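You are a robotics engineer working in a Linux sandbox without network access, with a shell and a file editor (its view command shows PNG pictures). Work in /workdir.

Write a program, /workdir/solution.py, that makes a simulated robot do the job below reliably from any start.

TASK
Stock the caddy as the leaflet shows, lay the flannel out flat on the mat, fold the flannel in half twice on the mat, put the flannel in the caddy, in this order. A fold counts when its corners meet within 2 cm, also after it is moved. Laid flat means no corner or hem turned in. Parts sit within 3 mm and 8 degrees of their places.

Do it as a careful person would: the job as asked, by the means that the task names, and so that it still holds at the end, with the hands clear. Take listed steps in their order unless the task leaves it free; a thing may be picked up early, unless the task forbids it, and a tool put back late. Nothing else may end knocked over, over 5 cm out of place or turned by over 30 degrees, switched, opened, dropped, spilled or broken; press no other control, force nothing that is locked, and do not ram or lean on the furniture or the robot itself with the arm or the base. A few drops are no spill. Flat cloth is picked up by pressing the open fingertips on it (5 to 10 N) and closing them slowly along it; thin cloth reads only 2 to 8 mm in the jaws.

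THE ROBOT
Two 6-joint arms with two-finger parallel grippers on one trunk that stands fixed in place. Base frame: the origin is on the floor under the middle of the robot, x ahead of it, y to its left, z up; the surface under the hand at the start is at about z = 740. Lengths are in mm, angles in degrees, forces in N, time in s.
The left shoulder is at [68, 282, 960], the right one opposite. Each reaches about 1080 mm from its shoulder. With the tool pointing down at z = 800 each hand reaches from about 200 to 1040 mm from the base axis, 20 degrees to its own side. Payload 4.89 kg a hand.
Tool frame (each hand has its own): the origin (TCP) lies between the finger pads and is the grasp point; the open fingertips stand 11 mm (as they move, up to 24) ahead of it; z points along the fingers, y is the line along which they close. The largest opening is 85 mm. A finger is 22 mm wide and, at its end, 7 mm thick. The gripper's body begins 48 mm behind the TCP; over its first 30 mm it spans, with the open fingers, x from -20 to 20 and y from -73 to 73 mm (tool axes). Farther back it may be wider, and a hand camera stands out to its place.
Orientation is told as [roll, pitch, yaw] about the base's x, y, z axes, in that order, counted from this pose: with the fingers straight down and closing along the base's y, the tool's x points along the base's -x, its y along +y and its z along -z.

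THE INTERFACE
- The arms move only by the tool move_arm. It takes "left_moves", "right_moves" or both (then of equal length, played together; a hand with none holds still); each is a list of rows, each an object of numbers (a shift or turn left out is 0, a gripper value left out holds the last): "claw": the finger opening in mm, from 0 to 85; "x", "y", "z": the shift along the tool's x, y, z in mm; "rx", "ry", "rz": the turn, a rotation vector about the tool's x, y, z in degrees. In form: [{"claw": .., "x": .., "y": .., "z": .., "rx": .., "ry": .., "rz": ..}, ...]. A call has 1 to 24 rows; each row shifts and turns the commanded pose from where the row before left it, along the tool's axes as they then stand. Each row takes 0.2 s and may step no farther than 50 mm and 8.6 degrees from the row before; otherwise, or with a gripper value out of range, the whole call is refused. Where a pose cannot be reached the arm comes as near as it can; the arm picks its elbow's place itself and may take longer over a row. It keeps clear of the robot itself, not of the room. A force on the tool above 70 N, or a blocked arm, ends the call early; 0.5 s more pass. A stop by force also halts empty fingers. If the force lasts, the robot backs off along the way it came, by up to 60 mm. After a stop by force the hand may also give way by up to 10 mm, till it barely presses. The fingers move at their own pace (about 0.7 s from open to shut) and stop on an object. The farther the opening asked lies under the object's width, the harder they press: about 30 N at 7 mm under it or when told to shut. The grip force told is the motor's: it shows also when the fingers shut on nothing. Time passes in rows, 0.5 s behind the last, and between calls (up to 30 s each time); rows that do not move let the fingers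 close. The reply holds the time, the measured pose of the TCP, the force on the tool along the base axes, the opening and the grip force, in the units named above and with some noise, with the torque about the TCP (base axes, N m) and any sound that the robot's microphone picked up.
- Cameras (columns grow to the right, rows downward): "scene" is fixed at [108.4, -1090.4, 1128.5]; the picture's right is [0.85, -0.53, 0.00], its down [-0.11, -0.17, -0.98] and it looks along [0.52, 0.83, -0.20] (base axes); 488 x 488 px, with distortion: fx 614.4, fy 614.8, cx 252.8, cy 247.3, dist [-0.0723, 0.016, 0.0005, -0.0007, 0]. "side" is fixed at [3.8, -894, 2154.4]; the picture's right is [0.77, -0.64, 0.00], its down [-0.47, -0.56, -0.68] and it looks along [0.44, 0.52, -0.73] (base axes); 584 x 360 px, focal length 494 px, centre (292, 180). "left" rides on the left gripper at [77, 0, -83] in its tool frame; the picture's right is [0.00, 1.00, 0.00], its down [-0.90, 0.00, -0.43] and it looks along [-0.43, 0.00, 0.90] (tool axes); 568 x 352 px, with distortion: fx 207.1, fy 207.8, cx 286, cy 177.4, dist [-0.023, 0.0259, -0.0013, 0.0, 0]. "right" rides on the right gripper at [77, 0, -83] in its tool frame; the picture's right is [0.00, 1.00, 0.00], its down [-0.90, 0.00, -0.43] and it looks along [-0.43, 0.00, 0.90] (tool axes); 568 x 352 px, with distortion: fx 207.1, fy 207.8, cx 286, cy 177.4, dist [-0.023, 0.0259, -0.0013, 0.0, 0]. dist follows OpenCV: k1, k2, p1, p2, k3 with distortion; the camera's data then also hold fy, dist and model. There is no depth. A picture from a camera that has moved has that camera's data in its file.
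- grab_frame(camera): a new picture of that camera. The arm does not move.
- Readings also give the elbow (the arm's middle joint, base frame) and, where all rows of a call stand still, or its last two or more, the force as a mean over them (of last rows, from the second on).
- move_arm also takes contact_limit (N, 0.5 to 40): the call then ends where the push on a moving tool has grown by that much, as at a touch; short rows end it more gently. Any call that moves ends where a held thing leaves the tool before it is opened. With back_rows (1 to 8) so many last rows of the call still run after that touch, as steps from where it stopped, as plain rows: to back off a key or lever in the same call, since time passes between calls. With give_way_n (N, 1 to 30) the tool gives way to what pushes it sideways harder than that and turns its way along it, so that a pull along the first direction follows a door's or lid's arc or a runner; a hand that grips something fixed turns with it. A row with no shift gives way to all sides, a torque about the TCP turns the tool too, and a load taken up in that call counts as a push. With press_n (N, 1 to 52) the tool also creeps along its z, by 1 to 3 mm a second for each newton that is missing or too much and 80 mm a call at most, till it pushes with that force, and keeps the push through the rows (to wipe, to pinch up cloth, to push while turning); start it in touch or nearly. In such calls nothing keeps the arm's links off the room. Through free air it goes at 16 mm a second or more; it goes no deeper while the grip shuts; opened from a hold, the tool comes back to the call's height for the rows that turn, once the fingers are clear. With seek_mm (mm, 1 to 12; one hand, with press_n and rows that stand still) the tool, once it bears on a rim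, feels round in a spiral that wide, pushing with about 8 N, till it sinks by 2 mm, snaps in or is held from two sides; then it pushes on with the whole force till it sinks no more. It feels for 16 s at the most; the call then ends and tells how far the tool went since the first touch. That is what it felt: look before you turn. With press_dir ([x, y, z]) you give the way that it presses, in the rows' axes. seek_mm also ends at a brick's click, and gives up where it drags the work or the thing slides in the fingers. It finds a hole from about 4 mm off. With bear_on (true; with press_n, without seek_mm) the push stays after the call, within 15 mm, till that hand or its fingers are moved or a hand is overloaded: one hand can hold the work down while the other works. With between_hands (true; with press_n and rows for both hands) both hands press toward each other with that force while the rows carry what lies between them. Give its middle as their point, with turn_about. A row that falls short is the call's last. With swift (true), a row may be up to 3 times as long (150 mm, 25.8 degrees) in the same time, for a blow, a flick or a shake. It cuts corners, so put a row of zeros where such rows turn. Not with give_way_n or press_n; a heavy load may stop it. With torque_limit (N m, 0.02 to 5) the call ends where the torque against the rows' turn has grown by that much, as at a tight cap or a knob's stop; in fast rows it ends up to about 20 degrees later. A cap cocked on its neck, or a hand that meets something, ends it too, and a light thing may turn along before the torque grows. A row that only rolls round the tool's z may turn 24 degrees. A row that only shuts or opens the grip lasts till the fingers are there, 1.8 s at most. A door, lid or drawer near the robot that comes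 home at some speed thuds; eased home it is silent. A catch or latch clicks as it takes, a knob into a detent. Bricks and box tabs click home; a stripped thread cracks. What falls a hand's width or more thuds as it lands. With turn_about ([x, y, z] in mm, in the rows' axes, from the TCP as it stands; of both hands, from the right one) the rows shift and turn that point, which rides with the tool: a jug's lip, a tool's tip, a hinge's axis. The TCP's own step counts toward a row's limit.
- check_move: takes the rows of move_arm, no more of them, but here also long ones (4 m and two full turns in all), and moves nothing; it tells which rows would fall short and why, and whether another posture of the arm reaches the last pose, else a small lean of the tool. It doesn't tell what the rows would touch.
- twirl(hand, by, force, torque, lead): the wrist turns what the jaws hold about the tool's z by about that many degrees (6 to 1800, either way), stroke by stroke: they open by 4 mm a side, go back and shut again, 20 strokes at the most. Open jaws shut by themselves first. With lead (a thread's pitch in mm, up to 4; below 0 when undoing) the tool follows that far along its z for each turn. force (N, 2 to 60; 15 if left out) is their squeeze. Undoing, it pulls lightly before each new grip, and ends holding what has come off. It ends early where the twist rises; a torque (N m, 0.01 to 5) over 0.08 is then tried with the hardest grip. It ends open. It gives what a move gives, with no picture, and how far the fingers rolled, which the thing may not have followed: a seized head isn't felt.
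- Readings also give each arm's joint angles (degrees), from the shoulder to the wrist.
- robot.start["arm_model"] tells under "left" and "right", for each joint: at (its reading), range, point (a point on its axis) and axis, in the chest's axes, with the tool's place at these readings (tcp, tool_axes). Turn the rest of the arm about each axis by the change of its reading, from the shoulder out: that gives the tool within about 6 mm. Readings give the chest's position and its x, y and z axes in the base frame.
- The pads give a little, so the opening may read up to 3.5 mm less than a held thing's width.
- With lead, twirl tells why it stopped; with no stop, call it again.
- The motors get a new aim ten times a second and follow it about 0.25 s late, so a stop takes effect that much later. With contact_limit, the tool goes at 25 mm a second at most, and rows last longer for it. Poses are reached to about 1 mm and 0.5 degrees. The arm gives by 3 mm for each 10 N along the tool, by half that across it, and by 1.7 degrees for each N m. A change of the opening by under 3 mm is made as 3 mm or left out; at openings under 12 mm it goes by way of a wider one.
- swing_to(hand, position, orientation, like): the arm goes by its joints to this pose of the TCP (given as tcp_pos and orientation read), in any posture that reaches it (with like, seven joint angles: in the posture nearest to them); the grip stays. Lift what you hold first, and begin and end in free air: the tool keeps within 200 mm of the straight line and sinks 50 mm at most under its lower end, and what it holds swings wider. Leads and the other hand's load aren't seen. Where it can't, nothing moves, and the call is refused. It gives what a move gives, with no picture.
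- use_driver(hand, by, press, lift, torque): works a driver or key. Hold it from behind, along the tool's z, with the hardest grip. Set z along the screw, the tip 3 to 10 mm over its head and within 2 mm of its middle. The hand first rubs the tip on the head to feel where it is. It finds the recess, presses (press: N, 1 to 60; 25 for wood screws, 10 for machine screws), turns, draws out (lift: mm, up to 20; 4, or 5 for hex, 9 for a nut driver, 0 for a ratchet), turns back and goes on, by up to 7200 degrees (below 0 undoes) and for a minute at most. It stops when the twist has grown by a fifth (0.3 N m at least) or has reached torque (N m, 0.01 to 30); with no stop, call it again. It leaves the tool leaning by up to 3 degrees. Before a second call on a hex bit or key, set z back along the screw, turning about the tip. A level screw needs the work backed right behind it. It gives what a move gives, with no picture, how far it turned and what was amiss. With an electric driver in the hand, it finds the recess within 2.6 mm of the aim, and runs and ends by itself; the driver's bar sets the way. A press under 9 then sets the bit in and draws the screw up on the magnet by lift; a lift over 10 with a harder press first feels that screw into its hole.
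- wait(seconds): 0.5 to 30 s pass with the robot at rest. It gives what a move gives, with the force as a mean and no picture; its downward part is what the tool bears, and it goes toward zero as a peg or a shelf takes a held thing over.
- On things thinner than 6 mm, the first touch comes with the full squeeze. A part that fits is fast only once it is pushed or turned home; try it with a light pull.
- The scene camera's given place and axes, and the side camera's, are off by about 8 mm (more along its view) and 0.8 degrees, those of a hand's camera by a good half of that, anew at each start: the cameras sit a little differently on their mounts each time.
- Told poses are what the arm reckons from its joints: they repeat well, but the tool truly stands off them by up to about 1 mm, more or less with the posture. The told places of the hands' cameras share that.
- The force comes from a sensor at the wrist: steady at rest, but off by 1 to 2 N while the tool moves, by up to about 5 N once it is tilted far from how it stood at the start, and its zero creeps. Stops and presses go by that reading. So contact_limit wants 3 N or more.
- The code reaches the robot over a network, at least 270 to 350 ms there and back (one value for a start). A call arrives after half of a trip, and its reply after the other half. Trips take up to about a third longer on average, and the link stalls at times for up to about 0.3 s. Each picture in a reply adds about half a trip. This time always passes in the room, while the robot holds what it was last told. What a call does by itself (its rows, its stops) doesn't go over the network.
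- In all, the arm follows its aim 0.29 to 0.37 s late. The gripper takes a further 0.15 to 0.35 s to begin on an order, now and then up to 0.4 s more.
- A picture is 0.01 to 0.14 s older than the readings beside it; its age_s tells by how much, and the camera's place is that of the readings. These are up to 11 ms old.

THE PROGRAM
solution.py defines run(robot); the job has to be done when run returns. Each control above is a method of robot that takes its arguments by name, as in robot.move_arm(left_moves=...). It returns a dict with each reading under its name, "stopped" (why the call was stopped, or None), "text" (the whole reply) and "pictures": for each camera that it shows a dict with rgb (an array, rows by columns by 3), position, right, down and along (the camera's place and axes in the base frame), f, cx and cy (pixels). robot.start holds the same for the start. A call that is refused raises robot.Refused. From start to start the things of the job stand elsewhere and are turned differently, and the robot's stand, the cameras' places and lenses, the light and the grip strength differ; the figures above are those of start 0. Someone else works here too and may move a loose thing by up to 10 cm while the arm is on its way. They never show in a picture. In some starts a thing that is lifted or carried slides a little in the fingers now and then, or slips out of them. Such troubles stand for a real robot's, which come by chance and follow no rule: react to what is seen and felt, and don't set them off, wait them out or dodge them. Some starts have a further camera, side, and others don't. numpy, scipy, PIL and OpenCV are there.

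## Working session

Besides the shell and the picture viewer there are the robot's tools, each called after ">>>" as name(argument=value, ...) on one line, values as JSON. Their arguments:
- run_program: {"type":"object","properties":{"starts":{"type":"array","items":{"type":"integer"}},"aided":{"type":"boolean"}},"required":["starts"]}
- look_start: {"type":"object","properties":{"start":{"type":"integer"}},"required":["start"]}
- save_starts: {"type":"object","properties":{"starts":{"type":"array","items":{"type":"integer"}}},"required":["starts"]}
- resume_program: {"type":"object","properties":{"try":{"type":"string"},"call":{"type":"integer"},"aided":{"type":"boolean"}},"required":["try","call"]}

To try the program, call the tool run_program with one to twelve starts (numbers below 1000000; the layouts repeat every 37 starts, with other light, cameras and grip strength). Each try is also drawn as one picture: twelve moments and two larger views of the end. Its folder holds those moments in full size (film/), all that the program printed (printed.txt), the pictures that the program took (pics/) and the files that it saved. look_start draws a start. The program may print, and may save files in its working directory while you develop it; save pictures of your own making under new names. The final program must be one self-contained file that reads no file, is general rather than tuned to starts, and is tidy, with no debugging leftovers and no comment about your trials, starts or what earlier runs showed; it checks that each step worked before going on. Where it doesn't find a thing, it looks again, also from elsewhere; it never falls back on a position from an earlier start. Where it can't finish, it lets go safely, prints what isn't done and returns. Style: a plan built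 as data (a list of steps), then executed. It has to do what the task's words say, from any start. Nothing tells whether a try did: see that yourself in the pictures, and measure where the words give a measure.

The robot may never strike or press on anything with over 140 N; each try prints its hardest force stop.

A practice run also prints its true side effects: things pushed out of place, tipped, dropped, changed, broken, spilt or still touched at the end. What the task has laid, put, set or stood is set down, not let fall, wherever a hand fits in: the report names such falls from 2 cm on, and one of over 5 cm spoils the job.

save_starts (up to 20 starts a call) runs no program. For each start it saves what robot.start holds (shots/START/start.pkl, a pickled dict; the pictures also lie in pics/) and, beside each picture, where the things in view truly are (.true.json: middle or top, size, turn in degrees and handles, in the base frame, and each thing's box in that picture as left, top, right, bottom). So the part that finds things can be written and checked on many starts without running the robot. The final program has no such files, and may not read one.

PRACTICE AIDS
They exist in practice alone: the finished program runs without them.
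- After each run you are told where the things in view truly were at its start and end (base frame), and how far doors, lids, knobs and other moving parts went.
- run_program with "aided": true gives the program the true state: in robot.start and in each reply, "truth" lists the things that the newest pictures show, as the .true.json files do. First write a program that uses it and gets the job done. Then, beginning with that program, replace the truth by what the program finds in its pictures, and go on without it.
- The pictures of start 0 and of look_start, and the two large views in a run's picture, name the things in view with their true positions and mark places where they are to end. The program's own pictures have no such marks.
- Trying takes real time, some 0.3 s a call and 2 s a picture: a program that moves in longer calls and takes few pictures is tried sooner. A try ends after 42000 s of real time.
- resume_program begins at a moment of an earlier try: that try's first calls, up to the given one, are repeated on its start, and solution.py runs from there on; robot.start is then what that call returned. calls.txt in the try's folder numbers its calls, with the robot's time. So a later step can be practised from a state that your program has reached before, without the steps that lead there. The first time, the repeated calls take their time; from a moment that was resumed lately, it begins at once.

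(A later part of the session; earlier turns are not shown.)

```bash
cd /workdir; python3 -c "
import json,pickle,numpy as np
for i in range(27):
    d=pickle.load(open(f'shots/{i}/start.pkl','rb'))
    t=json.load(open(f'shots/{i}/pics/000_scene.true.json'))['things']
    print(i,'L',d['left_tcp_pos'],d['left_orientation'],'R',d['right_tcp_pos'],d['right_orientation'],list(d['pictures']), d['pictures']['left']['f'],d['pictures']['right']['f'],d['pictures']['left']['rgb'].shape)
    s=''
    for x in t:
        n=x['name']
        if n=='flannel': s+=f\" fl {x['centre']} top {x['top_z']} open {x['lies_open']};\"
        elif 'top' in x: s+=f\" {n} {x['top']} {x['size']} {x['yaw']};\"
        elif n=='polishing caddy': s+=f\" PC {x['centre']} {x['size']} {x['yaw']};\"
    print('   ',s)
    print('   ',[(x['name'][:3],[int(v) for v in x['centre']],int(x['yaw'])) for x in t if 'size' in x and 'centre' in x and x['name']!='polishing caddy'])
"
```

```text
0 L [695.2, 323.8, 985.6] [-0.1, 0.0, 0.0] R [627.8, -201.8, 983.6] [0.0, 0.0, 0.0] ['scene', 'right', 'left', 'side'] 207.1 207.1 (352, 568, 3)
     fl [728.0, 316.0, 763.0] top 803.0 open 0.18; mat [783.0, 305.0, 742.0] [396.0, 376.0] -90.0; caddy [731.0, -40.0, 746.0] [218.0, 218.0] -90.0; PC [763.0, -40.0, 764.0] [236.0, 300.0, 48.0] -90.0;
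    [('red', [948, -148, 771], -65), ('gre', [664, -268, 771], -72), ('whi', [961, -320, 771], -30), ('fel', [656, -342, 754], 177), ('fel', [773, -389, 754], -153), ('pol', [752, -249, 764], 49)]
1 L [563.8, 289.3, 1055.3] [0.0, 0.0, 0.0] R [413.1, -584.7, 1088.9] [0.1, 0.1, 0.1] ['scene', 'right', 'left', 'side'] 207.1 207.1 (352, 568, 3)
     fl [847.0, 331.0, 765.0] top 807.0 open 0.18; mat [833.0, 305.0, 742.0] [396.0, 376.0] -90.0; caddy [781.0, -40.0, 746.0] [218.0, 218.0] -90.0;
    [('red', [997, -211, 771], 40), ('gre', [843, -218, 771], 55), ('whi', [751, -326, 771], 105), ('fel', [999, -302, 754], 20), ('fel', [736, -191, 754], 3), ('pol', [859, -400, 764], 156)]
2 L [678.9, 327.5, 1033.2] [-0.2, 0.1, 0.2] R [411.3, -588.5, 1002.1] [0.0, 0.0, 0.0] ['scene', 'right', 'left', 'side'] 207.1 207.1 (352, 568, 3)
     fl [741.0, 347.0, 764.0] top 809.0 open 0.18; mat [783.0, 305.0, 742.0] [396.0, 376.0] -90.0; caddy [731.0, -40.0, 746.0] [218.0, 218.0] -90.0;
    [('red', [1005, -307, 771], -59), ('gre', [734, -372, 771], 17), ('whi', [723, -256, 771], 129), ('fel', [756, -195, 754], 131), ('fel', [864, -253, 754], -73), ('pol', [860, -198, 764], 66)]
3 L [599.4, 292.1, 1086.4] [0.1, 0.0, 0.1] R [712.9, -360.4, 1031.3] [-0.1, -0.1, 0.0] ['scene', 'right', 'left', 'side'] 207.1 207.1 (352, 568, 3)
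     fl [764.0, 173.0, 764.0] top 800.0 open 0.18; mat [783.0, 205.0, 742.0] [396.0, 376.0] -90.0; caddy [731.0, -140.0, 746.0] [218.0, 218.0] -90.0; PC [763.0, -140.0, 764.0] [236.0, 300.0, 48.0] -90.0;
    [('red', [770, -435, 771], 160), ('gre', [851, -343, 771], 53), ('whi', [952, -244, 771], 60), ('fel', [963, -360, 754], 2), ('fel', [755, -335, 754], 123), ('pol', [648, -392, 764], 54)]
4 L [607.3, 279.7, 1004.0] [0.0, 0.0, 0.0] R [578.4, -152.6, 1075.9] [0.1, 0.0, 0.0] ['scene', 'right', 'left', 'side'] 207.1 207.1 (352, 568, 3)
     fl [836.0, 269.0, 766.0] top 808.0 open 0.17; mat [783.0, 305.0, 742.0] [396.0, 376.0] -90.0; caddy [731.0, -40.0, 746.0] [218.0, 218.0] -90.0; PC [763.0, -40.0, 764.0] [236.0, 300.0, 48.0] -90.0;
    [('red', [980, -183, 771], 144), ('gre', [863, -263, 771], 2), ('whi', [802, -292, 771], 154), ('fel', [970, -234, 754], 25), ('fel', [690, -247, 754], 138), ('pol', [803, -220, 764], 147)]
5 L [670.7, 332.5, 1032.4] [0.0, 0.0, 0.0] R [627.7, -161.4, 1057.1] [0.0, 0.0, 0.0] ['scene', 'right', 'left', 'side'] 207.1 207.1 (352, 568, 3)
     fl [751.0, 295.0, 764.0] top 812.0 open 0.16; caddy [731.0, -40.0, 746.0] [218.0, 218.0] -90.0; PC [763.0, -40.0, 764.0] [236.0, 300.0, 48.0] -90.0;
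    [('red', [929, -338, 771], -156), ('gre', [868, -216, 771], -56), ('whi', [985, -230, 771], -13), ('fel', [805, -299, 754], -82), ('fel', [948, -98, 754], -110), ('pol', [752, -233, 764], -27)]
6 L [647.0, 395.4, 1076.0] [0.0, 0.0, 0.0] R [429.3, -556.7, 1110.5] [0.0, 0.0, 0.0] ['scene', 'right', 'left', 'side'] 207.1 207.1 (352, 568, 3)
     fl [797.0, 307.0, 764.0] top 814.0 open 0.18; mat [783.0, 355.0, 742.0] [396.0, 376.0] -90.0; caddy [731.0, 10.0, 746.0] [218.0, 218.0] -90.0;
    [('red', [867, -217, 771], -71), ('gre', [675, -168, 771], -54), ('whi', [928, -167, 771], 116), ('fel', [931, -240, 754], 169), ('fel', [990, -59, 754], 0), ('pol', [747, -213, 764], 51)]
7 L [710.4, 344.3, 982.3] [0.0, 0.0, 0.0] R [537.7, -158.0, 1080.4] [0.0, 0.0, 0.0] ['scene', 'right', 'left', 'side'] 207.1 207.1 (352, 568, 3)
     fl [829.0, 336.0, 764.0] top 812.0 open 0.17; mat [783.0, 355.0, 742.0] [396.0, 376.0] -90.0; caddy [731.0, 10.0, 746.0] [218.0, 218.0] -90.0; PC [763.0, 10.0, 764.0] [236.0, 300.0, 48.0] -90.0;
    [('red', [825, -250, 771], -122), ('gre', [706, -152, 771], 104), ('whi', [848, -328, 771], -43), ('fel', [769, -158, 754], 142), ('fel', [638, -176, 754], 15), ('pol', [916, -151, 764], -162)]
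8 L [580.0, 432.9, 1074.7] [0.1, 0.0, 0.0] R [617.4, -78.2, 994.2] [0.0, 0.0, 0.0] ['scene', 'right', 'left', 'side'] 207.1 207.1 (352, 568, 3)
     fl [879.0, 391.0, 764.0] top 810.0 open 0.18; mat [833.0, 405.0, 742.0] [396.0, 376.0] -90.0; caddy [781.0, 60.0, 746.0] [218.0, 218.0] -90.0; PC [813.0, 60.0, 764.0] [236.0, 300.0, 48.0] -90.0;
    [('red', [827, -92, 771], -80), ('gre', [737, -181, 771], -111), ('whi', [885, -123, 771], 94), ('fel', [794, -160, 754], 139), ('fel', [881, -254, 754], 50), ('pol', [786, -233, 764], -90)]
9 L [644.2, 278.6, 1086.2] [0.0, -0.1, 0.1] R [397.2, -626.6, 998.1] [0.1, 0.1, 0.0] ['scene', 'right', 'left', 'side'] 207.1 207.1 (352, 568, 3)
     fl [820.0, 276.0, 765.0] top 802.0 open 0.16; mat [783.0, 205.0, 742.0] [396.0, 376.0] -90.0; caddy [731.0, -140.0, 746.0] [218.0, 218.0] -90.0;
    [('red', [921, -438, 771], -146), ('gre', [688, -306, 771], 128), ('whi', [955, -204, 771], 38), ('fel', [917, -354, 754], 142), ('fel', [679, -389, 754], 121), ('pol', [836, -314, 764], 171)]
10 L [529.8, 300.6, 1004.4] [-0.1, 0.0, 0.0] R [582.1, -138.8, 1051.5] [0.0, 0.1, 0.0] ['scene', 'right', 'left', 'side'] 207.1 207.1 (352, 568, 3)
     fl [712.0, 326.0, 766.0] top 811.0 open 0.18; mat [783.0, 305.0, 742.0] [396.0, 376.0] -90.0; caddy [731.0, -40.0, 746.0] [218.0, 218.0] -90.0; PC [763.0, -40.0, 764.0] [236.0, 300.0, 48.0] -90.0;
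    [('red', [631, -331, 771], 86), ('gre', [890, -193, 771], 121), ('whi', [874, -315, 771], 121), ('fel', [639, -286, 754], -7), ('fel', [740, -253, 754], -66), ('pol', [623, -213, 764], 167)]
11 L [621.0, 236.0, 981.2] [0.0, 0.0, 0.0] R [621.7, -336.8, 1007.0] [0.0, 0.0, 0.0] ['scene', 'right', 'left', 'side'] 207.1 207.1 (352, 568, 3)
     fl [850.0, 244.0, 763.0] top 810.0 open 0.18; mat [783.0, 205.0, 742.0] [396.0, 376.0] -90.0; caddy [731.0, -140.0, 746.0] [218.0, 218.0] -90.0; PC [763.0, -140.0, 764.0] [236.0, 300.0, 48.0] -90.0;
    [('red', [872, -336, 771], 83), ('gre', [913, -287, 771], 98), ('whi', [638, -380, 771], -164), ('fel', [742, -302, 754], 103), ('fel', [666, -318, 754], -74), ('pol', [933, -433, 764], 95)]
12 L [685.5, 314.5, 1033.4] [0.0, 0.0, 0.0] R [635.6, -345.0, 1004.5] [-0.1, -0.1, 0.0] ['scene', 'right', 'left', 'side'] 207.1 207.1 (352, 568, 3)
     fl [796.0, 182.0, 764.0] top 806.0 open 0.17; mat [783.0, 205.0, 742.0] [396.0, 376.0] -90.0; caddy [731.0, -140.0, 746.0] [218.0, 218.0] -90.0; PC [763.0, -140.0, 764.0] [236.0, 300.0, 48.0] -90.0;
    [('red', [750, -339, 771], -173), ('gre', [823, -335, 771], -22), ('whi', [658, -412, 771], -118), ('fel', [869, -480, 754], -14), ('fel', [870, -360, 754], 77), ('pol', [882, -293, 764], -179)]
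13 L [692.8, 281.2, 996.9] [0.0, 0.0, 0.0] R [652.6, -266.7, 1048.6] [0.0, 0.0, 0.0] ['scene', 'right', 'left', 'side'] 207.1 207.1 (352, 568, 3)
     fl [843.0, 294.0, 766.0] top 813.0 open 0.17; mat [833.0, 255.0, 742.0] [396.0, 376.0] -90.0; caddy [781.0, -90.0, 746.0] [218.0, 218.0] -90.0; PC [813.0, -90.0, 764.0] [236.0, 300.0, 48.0] -90.0;
    [('red', [728, -344, 771], 120), ('gre', [821, -240, 771], -169), ('whi', [813, -306, 771], -45), ('fel', [750, -292, 754], -152), ('fel', [724, -241, 754], 147), ('pol', [895, -310, 764], 167)]
14 L [644.0, 461.4, 997.4] [0.0, -0.1, 0.0] R [592.2, -118.9, 1000.6] [0.1, 0.0, -0.1] ['scene', 'right', 'left', 'side'] 207.1 207.1 (352, 568, 3)
     fl [760.0, 459.0, 763.0] top 808.0 open 0.19; mat [783.0, 405.0, 742.0] [396.0, 376.0] -90.0; caddy [731.0, 60.0, 746.0] [218.0, 218.0] -90.0; PC [763.0, 60.0, 764.0] [236.0, 300.0, 48.0] -90.0;
    [('red', [765, -190, 771], 119), ('gre', [936, -215, 771], 173), ('whi', [850, -142, 771], -179), ('fel', [709, -111, 754], -52), ('fel', [964, 49, 754], -66), ('pol', [636, -166, 764], -57)]
15 L [631.7, 360.3, 1076.3] [0.0, 0.0, 0.0] R [554.6, -79.0, 1018.8] [0.0, 0.1, 0.0] ['scene', 'right', 'left', 'side'] 207.1 207.1 (352, 568, 3)
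     fl [831.0, 416.0, 765.0] top 816.0 open 0.17; mat [833.0, 405.0, 742.0] [396.0, 376.0] -90.0; caddy [781.0, 60.0, 746.0] [218.0, 218.0] -90.0; PC [813.0, 60.0, 764.0] [236.0, 300.0, 48.0] -90.0;
    [('red', [814, -165, 771], 153), ('gre', [1021, -131, 771], -4), ('whi', [1009, -59, 771], 36), ('fel', [827, -92, 754], -61), ('fel', [858, -247, 754], 47), ('pol', [734, -122, 764], 22)]
16 L [652.8, 304.4, 1010.3] [0.0, 0.0, 0.0] R [687.2, -319.3, 997.9] [0.0, 0.0, 0.0] ['scene', 'right', 'left', 'side'] 207.1 207.1 (352, 568, 3)
     fl [761.0, 234.0, 762.0] top 803.0 open 0.17; mat [783.0, 205.0, 742.0] [396.0, 376.0] -90.0; caddy [731.0, -140.0, 746.0] [218.0, 218.0] -90.0; PC [763.0, -140.0, 764.0] [236.0, 300.0, 48.0] -90.0;
    [('red', [771, -350, 771], 145), ('gre', [664, -408, 771], -119), ('whi', [775, -291, 771], -69), ('fel', [864, -317, 754], -104), ('fel', [621, -342, 754], 156), ('pol', [842, -419, 764], 47)]
17 L [574.5, 319.4, 981.4] [0.0, 0.0, 0.0] R [424.0, -563.5, 1084.9] [0.1, 0.0, 0.1] ['scene', 'right', 'left', 'side'] 207.1 207.1 (352, 568, 3)
     fl [792.0, 319.0, 765.0] top 810.0 open 0.17; mat [783.0, 355.0, 742.0] [396.0, 376.0] -90.0; caddy [731.0, 10.0, 746.0] [218.0, 218.0] -90.0; PC [763.0, 10.0, 764.0] [236.0, 300.0, 48.0] -90.0;
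    [('red', [915, -233, 771], -47), ('gre', [941, -120, 771], -7), ('whi', [964, -201, 771], 176), ('fel', [956, -315, 754], 154), ('fel', [738, -180, 754], 40), ('pol', [765, -258, 764], -149)]
18 L [708.7, 273.3, 1019.8] [0.0, 0.0, 0.0] R [679.1, -189.8, 1010.3] [0.0, 0.0, 0.0] ['scene', 'right', 'left', 'side'] 207.1 207.1 (352, 568, 3)
     fl [813.0, 308.0, 763.0] top 809.0 open 0.18; mat [783.0, 255.0, 742.0] [396.0, 376.0] -90.0; caddy [731.0, -90.0, 746.0] [218.0, 218.0] -90.0; PC [763.0, -90.0, 764.0] [236.0, 300.0, 48.0] -90.0;
    [('red', [763, -241, 771], -103), ('gre', [708, -303, 771], 13), ('whi', [628, -296, 771], -71), ('fel', [993, -384, 754], 86), ('fel', [848, -303, 754], -101), ('pol', [972, -188, 764], 96)]
19 L [536.9, 160.4, 1076.6] [0.0, 0.0, 0.0] R [522.1, -309.4, 1057.4] [0.0, 0.0, 0.0] ['scene', 'right', 'left', 'side'] 207.1 207.1 (352, 568, 3)
     fl [760.0, 256.0, 766.0] top 804.0 open 0.17; mat [783.0, 205.0, 742.0] [396.0, 376.0] -90.0; caddy [731.0, -140.0, 746.0] [218.0, 218.0] -90.0; PC [763.0, -140.0, 764.0] [236.0, 300.0, 48.0] -90.0;
    [('red', [840, -295, 771], 16), ('gre', [816, -364, 771], 85), ('whi', [741, -349, 771], 101), ('fel', [735, -468, 754], 177), ('fel', [679, -380, 754], -38), ('pol', [912, -335, 764], 37)]
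20 L [573.5, 285.4, 1000.3] [0.0, -0.1, 0.0] R [410.9, -622.7, 1010.9] [0.1, 0.0, 0.0] ['scene', 'right', 'left', 'side'] 207.1 207.1 (352, 568, 3)
     fl [751.0, 234.0, 762.0] top 803.0 open 0.19; mat [783.0, 205.0, 742.0] [396.0, 376.0] -90.0; caddy [731.0, -140.0, 746.0] [218.0, 218.0] -90.0;
    [('red', [789, -297, 771], 78), ('gre', [650, -383, 771], 150), ('whi', [828, -352, 771], -36), ('fel', [799, -447, 754], -85), ('fel', [868, -289, 754], -11), ('pol', [944, -417, 764], 130)]
21 L [515.5, 437.0, 1011.3] [0.0, 0.0, 0.0] R [547.8, -119.4, 1050.6] [0.0, -0.1, 0.0] ['scene', 'right', 'left', 'side'] 207.1 207.1 (352, 568, 3)
     fl [807.0, 477.0, 766.0] top 810.0 open 0.18; mat [783.0, 405.0, 742.0] [396.0, 376.0] -90.0; caddy [731.0, 60.0, 746.0] [218.0, 218.0] -90.0; PC [763.0, 60.0, 764.0] [236.0, 300.0, 48.0] -90.0;
    [('red', [962, -2, 771], 67), ('gre', [669, -168, 771], -47), ('whi', [762, -141, 771], 59), ('fel', [877, -151, 754], 56), ('fel', [906, -209, 754], -163), ('pol', [755, -254, 764], 5)]
22 L [603.5, 416.8, 1009.3] [0.0, 0.0, 0.0] R [525.5, -195.8, 1062.6] [0.0, 0.0, 0.0] ['scene', 'right', 'left', 'side'] 207.1 207.1 (352, 568, 3)
     fl [753.0, 362.0, 762.0] top 804.0 open 0.18; mat [783.0, 355.0, 742.0] [396.0, 376.0] -90.0; caddy [731.0, 10.0, 746.0] [218.0, 218.0] -90.0;
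    [('red', [874, -180, 771], -31), ('gre', [812, -205, 771], 54), ('whi', [932, -219, 771], 63), ('fel', [717, -195, 754], 131), ('fel', [781, -280, 754], 156), ('pol', [929, -160, 764], -155)]
23 L [640.4, 311.1, 1023.3] [0.0, 0.0, 0.0] R [545.2, -130.3, 1038.1] [0.0, -0.1, -0.1] ['scene', 'right', 'left', 'side'] 207.1 207.1 (352, 568, 3)
     fl [768.0, 319.0, 765.0] top 812.0 open 0.18; mat [783.0, 305.0, 742.0] [396.0, 376.0] -90.0; caddy [731.0, -40.0, 746.0] [218.0, 218.0] -90.0; PC [763.0, -40.0, 764.0] [236.0, 300.0, 48.0] -90.0;
    [('red', [660, -199, 771], -167), ('gre', [777, -196, 771], -86), ('whi', [809, -369, 771], -2), ('fel', [675, -281, 754], 17), ('fel', [677, -339, 754], -158), ('pol', [880, -218, 764], -49)]
24 L [559.0, 299.8, 1058.9] [0.0, 0.0, 0.0] R [661.7, -195.3, 1059.1] [0.0, 0.0, 0.0] ['scene', 'right', 'left', 'side'] 207.1 207.1 (352, 568, 3)
     fl [881.0, 305.0, 766.0] top 801.0 open 0.18; mat [833.0, 355.0, 742.0] [396.0, 376.0] -90.0; caddy [781.0, 10.0, 746.0] [218.0, 218.0] -90.0; PC [813.0, 10.0, 764.0] [236.0, 300.0, 48.0] -90.0;
    [('red', [857, -243, 771], 178), ('gre', [985, -216, 771], -163), ('whi', [995, -71, 771], 4), ('fel', [766, -332, 754], -168), ('fel', [796, -154, 754], -103), ('pol', [683, -181, 764], 125)]
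25 L [515.3, 220.4, 1032.5] [0.0, 0.0, 0.0] R [562.0, -272.7, 1005.9] [0.1, 0.1, 0.1] ['scene', 'right', 'left', 'side'] 207.1 207.1 (352, 568, 3)
     fl [837.0, 276.0, 767.0] top 814.0 open 0.17; mat [833.0, 255.0, 742.0] [396.0, 376.0] -90.0; caddy [781.0, -90.0, 746.0] [218.0, 218.0] -90.0; PC [813.0, -90.0, 764.0] [236.0, 300.0, 48.0] -90.0;
    [('red', [668, -259, 771], -123), ('gre', [859, -324, 771], -167), ('whi', [740, -301, 771], -25), ('fel', [926, -251, 754], -18), ('fel', [732, -361, 754], -75), ('pol', [832, -381, 764], -79)]
26 L [660.9, 250.5, 1082.0] [0.0, 0.0, 0.0] R [544.5, -322.1, 1040.7] [0.0, -0.1, 0.0] ['scene', 'right', 'left', 'side'] 207.1 207.1 (352, 568, 3)
     fl [815.0, 243.0, 764.0] top 812.0 open 0.18; mat [783.0, 205.0, 742.0] [396.0, 376.0] -90.0; caddy [731.0, -140.0, 746.0] [218.0, 218.0] -90.0; PC [763.0, -140.0, 764.0] [236.0, 300.0, 48.0] -90.0;
    [('red', [949, -327, 771], -11), ('gre', [807, -466, 771], 24), ('whi', [812, -320, 771], -97), ('fel', [890, -415, 754], -14), ('fel', [643, -352, 754], 87), ('pol', [716, -340, 764], 90)]
```

```bash
mkdir -p /workdir/dev; cd /workdir; cat > dev/base0.py <<'EOF'
import numpy as np, cv2, pickle, time
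from scipy.spatial.transform import Rotation as Rot

R0 = np.diag([-1.0, 1.0, -1.0])
def rot(roll=0.0, pitch=0.0, yaw=0.0):
    return Rot.from_euler('xyz', [roll, pitch, yaw], degrees=True).as_matrix() @ R0

class Bot:
    def __init__(s, robot):
        s.r = robot; s.last = robot.start; s.n = 0; s.log = []
    def pose(s, h):
        return np.array(s.last[h + '_tcp_pos'], float), rot(*s.last[h + '_orientation'])
    def call(s, **kw):
        t0 = time.time()
        r = s.r.move_arm(**kw); s.last = r
        print('  t %.1f wall %.1f' % (r['t'], time.time() - t0), r['stopped'], list(r.get('pictures', {})),
              *[(h[0], r[h + '_tcp_pos'], r[h + '_orientation'], r[h + '_ft_force'], r[h + '_opening'], r[h + '_grasp_force']) for h in ('left', 'right') if h + '_moves' in kw])
        return r
    def go(s, step=40.0, turn=8.0, claw=None, opts={}, **tg):
        claw = claw or {}
        cur = {h: s.pose(h) for h in tg}
        n = 1
        for h, (p, R) in tg.items():
            p0, Q0 = cur[h]
            n = max(n, int(np.ceil(np.linalg.norm(np.array(p) - p0) / step)), int(np.ceil(np.degrees(Rot.from_matrix(Q0.T @ R).magnitude()) / turn)))
        rows = {}
        for h, (p, R) in tg.items():
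            p0, Q0 = cur[h]
            rv = Rot.from_matrix(Q0.T @ R).as_rotvec() / n
            d = (np.array(p) - p0) / n
            Q = Q0; L = []
            for i in range(n):
                e = Q.T @ d; w = np.degrees(rv)
                row = dict(x=e[0], y=e[1], z=e[2], rx=w[0], ry=w[1], rz=w[2])
                if h in claw: row['claw'] = claw[h]
                L.append({k: float(v) for k, v in row.items()}); Q = Q @ Rot.from_rotvec(rv).as_matrix()
            rows[h] = L
        for i in range(0, n, 24):
            r = s.call(**{h + '_moves': L[i:i + 24] for h, L in rows.items()}, **opts)
            if r['stopped']: break
        return r
    def grab(s, cam, tag=''):
        t0 = time.time()
        r = s.r.grab_frame(camera=cam)
        p = r['pictures'][cam]
        d = dict(p); d['tag'] = tag; d['cam'] = cam
        for k, v in s.last.items():
            if k.startswith(('left_', 'right_')): d[k] = v
        d['truth'] = r.get('truth')
        s.log.append(d)
        print('  grab', cam, tag, 'wall %.1f' % (time.time() - t0), [k for k in r if k != 'pictures'][:4])
        return p
    def save(s):
        pickle.dump(s.log, open('log.pkl', 'wb'))
EOF
cat dev/base0.py > solution.py; cat >> solution.py <<'EOF'

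def run(robot):
    b = Bot(robot)
    T = {t['name']: t for t in robot.start['truth']}
    c = np.array(T['caddy']['top'])
    print(dir(robot))
    r = b.go(right=(c + [0, 0, 240], rot(0, -50, 0)))
    print(r['text'])
    b.grab('right', 'leaf')
    b.go(right=(c + [130, 0, 200], rot(0, -65, 0))); b.grab('right', 'leaf')
    b.go(right=(c + [190, 60, 230], rot(0, -65, 0))); b.grab('right', 'leaf')
    b.go(right=(c + [190, -60, 230], rot(0, -65, 0))); b.grab('right', 'leaf')
    b.go(right=(c + [190, 60, 150], rot(0, -65, 0))); b.grab('right', 'leaf')
    b.go(right=(c + [190, -60, 150], rot(0, -65, 0))); b.grab('right', 'leaf')
    b.go(right=(c + [170, 0, 130], rot(0, 0, 0))); b.grab('right', 'rack')
    b.go(right=(c + [170, 50, 80], rot(0, 0, 0))); b.grab('right', 'rack')
    b.go(right=(c + [170, -50, 80], rot(0, 0, 0))); b.grab('right', 'rack')
    b.go(right=(c + [100, -50, 80], rot(0, 0, 0))); b.grab('right', 'rack')
    b.go(right=(c + [100, -250, 200], rot(0, 0, 0))); b.grab('right', 'parts')
    b.go(right=(c + [0, -250, 110], rot(0, 0, 0))); b.grab('right', 'parts')
    b.go(left=(np.array(T['flannel']['centre']) + [20, 0, 100], rot(0, 0, 0))); b.grab('left', 'fl')
    b.save()
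EOF
```

```text
(no output)
```

>>> run_program(starts=[0], aided=true)

```text
start 0: the program ran to its end; ended at 31 s after 26 calls; force stops 0; side effects: none; picture: runs/003_start0/film.png
truly, at the start (base frame, mm): red compound stick middle [948.0, -148.0, 771.0], turned -65.0 degrees; green compound stick middle [664.0, -268.0, 771.0], turned -72.0 degrees; white compound stick middle [961.0, -320.0, 771.0], turned -30.0 degrees; felt drum middle [656.0, -342.0, 754.0], turned 177.0 degrees; felt drum middle [773.0, -389.0, 754.0], turned -153.0 degrees; polish pot middle [752.0, -249.0, 764.0], turned 49.0 degrees; flannel middle [728.0, 316.0, 763.0], its own corners [[791.0, 393.0, 751.0], [718.0, 330.0, 743.0], [642.0, 215.0, 743.0], [773.0, 291.0, 744.0]], 18% lying open; mat top [783.0, 305.0, 742.0], turned -90.0 degrees; caddy top [731.0, -40.0, 746.0], turned -90.0 degrees; polishing caddy middle [763.0, -40.0, 764.0], turned -90.0 degrees
truly, at the end (base frame, mm): red compound stick middle [948.0, -148.0, 771.0], turned -65.0 degrees; green compound stick middle [664.0, -268.0, 771.0], turned -72.0 degrees; white compound stick middle [961.0, -320.0, 771.0], turned -30.0 degrees; felt drum middle [656.0, -342.0, 754.0], turned 177.0 degrees; felt drum middle [773.0, -389.0, 754.0], turned -153.0 degrees; polish pot middle [752.0, -249.0, 764.0], turned 49.0 degrees; flannel middle [728.0, 316.0, 763.0], its own corners [[791.0, 393.0, 751.0], [718.0, 330.0, 743.0], [642.0, 215.0, 743.0], [773.0, 291.0, 744.0]], 18% lying open; mat top [783.0, 305.0, 742.0], turned -90.0 degrees; caddy top [731.0, -40.0, 746.0], turned -90.0 degrees; polishing caddy middle [763.0, -40.0, 764.0], turned -90.0 degrees; caddy leaflet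 middle [1114.0, -112.0, 873.0], turned -93.0 degrees
 [-0.1, -49.7, 0.0]
right_ft_force: [1.0, -1.3, -1.4]
right_wrist_torque: [0.16, -0.17, 0.15]
right_opening: 85.3
right_grasp_force: 0.1
right_joint angles: [25.5, 32.8, 0.0, 96.3, 175.9, 109.3, 17.2]
right_elbow: [265.0, -313.9, 1316.9]
right joints allow a turn about the tool's z of: [150.0, -190.0]
chest position: [0.0, 0.2, 960.0]
chest axes: [[1.0, 0.0, -0.0001], [0.0, 1.0, -0.0001], [0.0001, 0.0001, 1.0]]
  grab right leaf wall 1.2 ['stopped', 'text', 'taken', 'truth']
  t 4.5 wall 2.7 None [] ('r', [860.6, -40.0, 948.0], [0.4, -65.0, -0.3], [-0.1, -0.5, -1.8], 85.3, 0.0)
  grab right leaf wall 1.4 ['stopped', 'text', 'taken', 'truth']
  t 6.5 wall 3.0 None [] ('r', [921.0, 19.9, 974.8], [-0.6, -65.1, 0.3], [0.6, -1.6, -2.1], 85.3, 0.1)
  grab right leaf wall 1.4 ['stopped', 'text', 'taken', 'truth']
  t 9.4 wall 3.2 None [] ('r', [921.6, -100.0, 975.9], [0.2, -65.0, 0.1], [1.4, -0.3, -2.5], 85.3, 0.1)
  grab right leaf wall 1.1 ['stopped', 'text', 'taken', 'truth']
  t 11.7 wall 3.2 None [] ('r', [921.6, 21.2, 895.8], [0.1, -65.0, 0.1], [0.3, -1.4, -1.4], 85.3, 0.0)
  grab right leaf wall 1.6 ['stopped', 'text', 'taken', 'truth']
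  t 13.9 wall 2.4 None [] ('r', [920.4, -100.1, 896.1], [0.3, -65.1, -0.5], [0.9, -0.1, -2.1], 85.3, 0.1)
  grab right leaf wall 1.1 ['stopped', 'text', 'taken', 'truth']
  t 18.0 wall 4.9 None [] ('r', [899.9, -43.4, 876.2], [0.0, -2.5, -0.1], [0.5, 0.0, 0.5], 85.3, 0.0)
  grab right rack wall 1.7 ['stopped', 'text', 'taken', 'truth']
  t 19.7 wall 1.9 None [] ('r', [898.5, -35.1, 867.6], [0.0, -2.5, -0.1], [-0.1, 0.3, -1.0], 85.3, 0.1)
  grab right rack wall 1.3 ['stopped', 'text', 'taken', 'truth']
  t 21.6 wall 2.1 None [] ('r', [900.9, -89.7, 826.7], [0.4, 0.1, -0.1], [0.1, 0.2, 0.3], 85.3, 0.1)
  grab right rack wall 1.3 ['stopped', 'text', 'taken', 'truth']
  t 23.4 wall 2.0 None [] ('r', [831.1, -90.8, 825.9], [-0.3, -0.2, 0.4], [0.9, -0.3, -0.2], 85.3, 0.0)
  grab right rack wall 1.7 ['stopped', 'text', 'taken', 'truth']
  t 26.0 wall 3.1 None [] ('r', [831.2, -289.7, 945.7], [0.1, 0.2, -0.1], [0.2, -0.2, -0.4], 85.3, 0.2)
  grab right parts wall 1.3 ['stopped', 'text', 'taken', 'truth']
  t 28.2 wall 2.5 None [] ('r', [731.2, -290.3, 856.0], [0.0, 0.1, -0.1], [0.8, 0.5, 0.1], 85.3, 0.0)
  grab right parts wall 1.2 ['stopped', 'text', 'taken', 'truth']
  t 30.4 wall 2.9 None [] ('l', [747.9, 316.8, 862.6], [0.0, 0.1, 0.0], [-0.3, -0.3, -0.2], 85.3, 0.1)
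  grab left fl wall 1.4 ['stopped', 'text', 'taken', 'truth']
```

```bash
cd /workdir; ls -R runs/003_start0; cat runs/003_start0/printed.txt | head -40; cat runs/003_start0/calls.txt | cut -c1-300 | head -40
```

```text
runs/003_start0:
calls.txt
film
film.png
log.pkl
pics
printed.txt
solution.py

runs/003_start0/film:
00_0s.png
01_6s.png
02_6s.png
03_12s.png
04_12s.png
05_18s.png
06_18s.png
07_23s.png
08_23s.png
09_29s.png
10_29s.png
11_31s.png

runs/003_start0/pics:
000_left.json
000_left.png
000_right.json
000_right.png
000_scene.json
000_scene.png
000_side.json
000_side.png
002_right.json
002_right.png
004_right.json
004_right.png
007_right.json
007_right.png
009_right.json
009_right.png
012_right.json
012_right.png
014_right.json
014_right.png
017_right.json
017_right.png
019_right.json
019_right.png
021_right.json
021_right.png
024_right.json
024_right.png
026_right.json
026_right.png
028_right.json
028_right.png
031_left.json
031_left.png
['Refused', '__class__', '__delattr__', '__dict__', '__dir__', '__doc__', '__eq__', '__firstlineno__', '__format__', '__ge__', '__getattr__', '__getattribute__', '__getstate__', '__gt__', '__hash__', '__init__', '__init_subclass__', '__le__', '__lt__', '__module__', '__ne__', '__new__', '__reduce__', '__reduce_ex__', '__repr__', '__setattr__', '__sizeof__', '__static_attributes__', '__str__', '__subclasshook__', '__weakref__', '_answer', '_n', 'start']
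  t 2.2 wall 2.6 None [] ('r', [731.0, -39.8, 985.6], [-0.1, -49.7, 0.0], [1.0, -1.3, -1.4], 85.3, 0.1)
t: 2.2
left_tcp_pos: [695.2, 324.1, 985.5]
left_orientation: [-0.1, 0.0, 0.0]
left_ft_force: [0.2, -0.4, -0.2]
left_wrist_torque: [0.07, 0.05, -0.02]
left_opening: 85.3
left_grasp_force: 0.1
left_joint angles: [-3.5, 21.7, 0.0, 87.2, 108.9, 90.0, -3.5]
left_elbow: [217.1, 423.0, 1355.1]
right_tcp_pos: [731.0, -39.8, 985.6]
right_orientation: [-0.1, -49.7, 0.0]
right_ft_force: [1.0, -1.3, -1.4]
right_wrist_torque: [0.16, -0.17, 0.15]
right_opening: 85.3
right_grasp_force: 0.1
right_joint angles: [25.5, 32.8, 0.0, 96.3, 175.9, 109.3, 17.2]
right_elbow: [265.0, -313.9, 1316.9]
right joints allow a turn about the tool's z of: [150.0, -190.0]
chest position: [0.0, 0.2, 960.0]
chest axes: [[1.0, 0.0, -0.0001], [0.0, 1.0, -0.0001], [0.0001, 0.0001, 1.0]]
  grab right leaf wall 1.2 ['stopped', 'text', 'taken', 'truth']
  t 4.5 wall 2.7 None [] ('r', [860.6, -40.0, 948.0], [0.4, -65.0, -0.3], [-0.1, -0.5, -1.8], 85.3, 0.0)
  grab right leaf wall 1.4 ['stopped', 'text', 'taken', 'truth']
  t 6.5 wall 3.0 None [] ('r', [921.0, 19.9, 974.8], [-0.6, -65.1, 0.3], [0.6, -1.6, -2.1], 85.3, 0.1)
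  grab right leaf wall 1.4 ['stopped', 'text', 'taken', 'truth']
  t 9.4 wall 3.2 None [] ('r', [921.6, -100.0, 975.9], [0.2, -65.0, 0.1], [1.4, -0.3, -2.5], 85.3, 0.1)
  grab right leaf wall 1.1 ['stopped', 'text', 'taken', 'truth']
  t 11.7 wall 3.2 None [] ('r', [921.6, 21.2, 895.8], [0.1, -65.0, 0.1], [0.3, -1.4, -1.4], 85.3, 0.0)
  grab right leaf wall 1.6 ['stopped', 'text', 'taken', 'truth']
  t 13.9 wall 2.4 None [] ('r', [920.4, -100.1, 896.1], [0.3, -65.1, -0.5], [0.9, -0.1, -2.1], 85.3, 0.1)
  grab right leaf wall 1.1 ['stopped', 'text', 'taken', 'truth']
  t 18.0 wall 4.9 None [] ('r', [899.9, -43.4, 876.2], [0.0, -2.5, -0.1], [0.5, 0.0, 0.5], 85.3, 0.0)
  grab right rack wall 1.7 ['stopped', 'text', 'taken', 'truth']
  t 19.7 wall 1.9 None [] ('r', [898.5, -35.1, 867.6], [0.0, -2.5, -0.1], [-0.1, 0.3, -1.0], 85.3, 0.1)
  grab right rack wall 1.3 ['stopped', 'text', 'taken', 'truth']
  t 21.6 wall 2.1 None [] ('r', [900.9, -89.7, 826.7], [0.4, 0.1, -0.1], [0.1, 0.2, 0.3], 85.3, 0.1)
  grab right rack wall 1.3 ['stopped', 'text', 'taken', 'truth']
  t 23.4 wall 2.0 None [] ('r', [831.1, -90.8, 825.9], [-0.3, -0.2, 0.4], [0.9, -0.3, -0.2], 85.3, 0.0)
1 2.2 s move_arm
2 2.5 s grab_frame
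3 4.5 s move_arm
4 4.8 s grab_frame
5 6.5 s move_arm
6 6.8 s grab_frame
7 9.4 s move_arm
8 9.7 s grab_frame
9 11.7 s move_arm
10 12.0 s grab_frame
11 13.9 s move_arm
12 14.2 s grab_frame
13 18.0 s move_arm
14 18.3 s grab_frame
15 19.7 s move_arm
16 20.0 s grab_frame
17 21.6 s move_arm
18 21.9 s grab_frame
19 23.4 s move_arm
20 23.7 s grab_frame
21 26.0 s move_arm
22 26.3 s grab_frame
23 28.2 s move_arm
24 28.5 s grab_frame
25 30.4 s move_arm
26 30.7 s grab_frame
```

View /workdir/runs/003_start0/film.png

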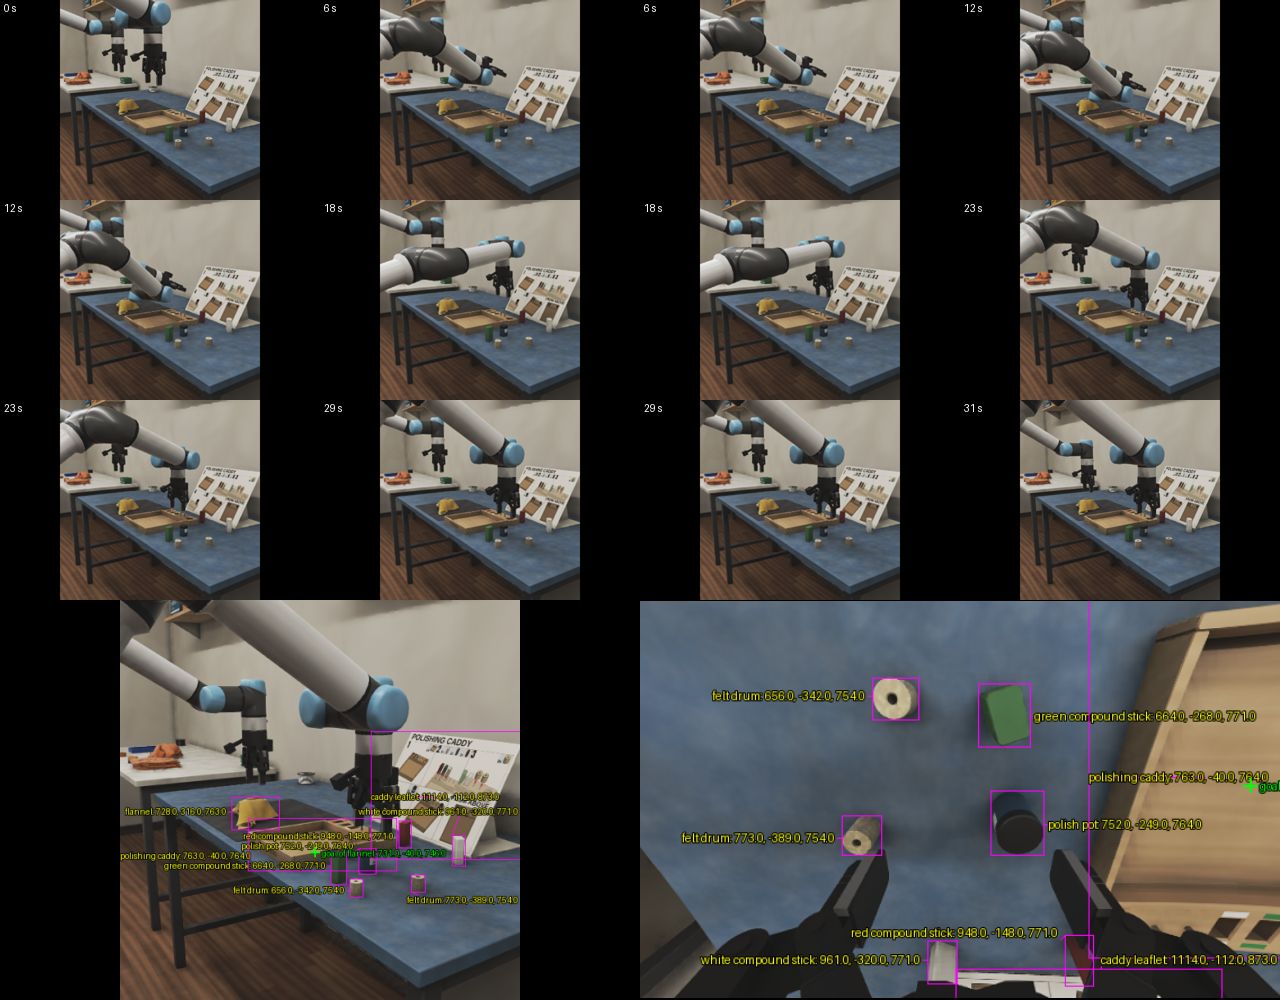

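```bash
cd /workdir; cat > dev/mont.py <<'EOF'
import sys
from PIL import Image, ImageDraw
def mont(files,out,cols=2,sc=1.0,rot=False):
    ims=[Image.open(f).convert('RGB') if isinstance(f,str) else Image.fromarray(f) for f in files]
    if rot: ims=[i.rotate(180) for i in ims]
    ims=[i.resize((int(i.width*sc),int(i.height*sc)),Image.BICUBIC) for i in ims]
    w=max(i.width for i in ims);h=max(i.height for i in ims)
    M=Image.new('RGB',(w*cols,h*((len(ims)+cols-1)//cols)))
    for j,im in enumerate(ims):
        ImageDraw.Draw(im).text((3,3),files[j].split('/')[-1] if isinstance(files[j],str) else str(j),fill=(255,255,0))
        M.paste(im,((j%cols)*w,(j//cols)*h))
    M.save(out)
if __name__=='__main__':
    mont(sys.argv[5:],sys.argv[1],int(sys.argv[2]),float(sys.argv[3]),int(sys.argv[4]))
EOF
P=runs/003_start0/pics; python3 dev/mont.py v/a.png 2 1.6 1 $P/007_right.png $P/009_right.png $P/012_right.png $P/014_right.png;  python3 dev/mont.py v/b.png 2 1.6 1 $P/017_right.png $P/021_right.png $P/024_right.png $P/031_left.png
```

```text
(no output)
```

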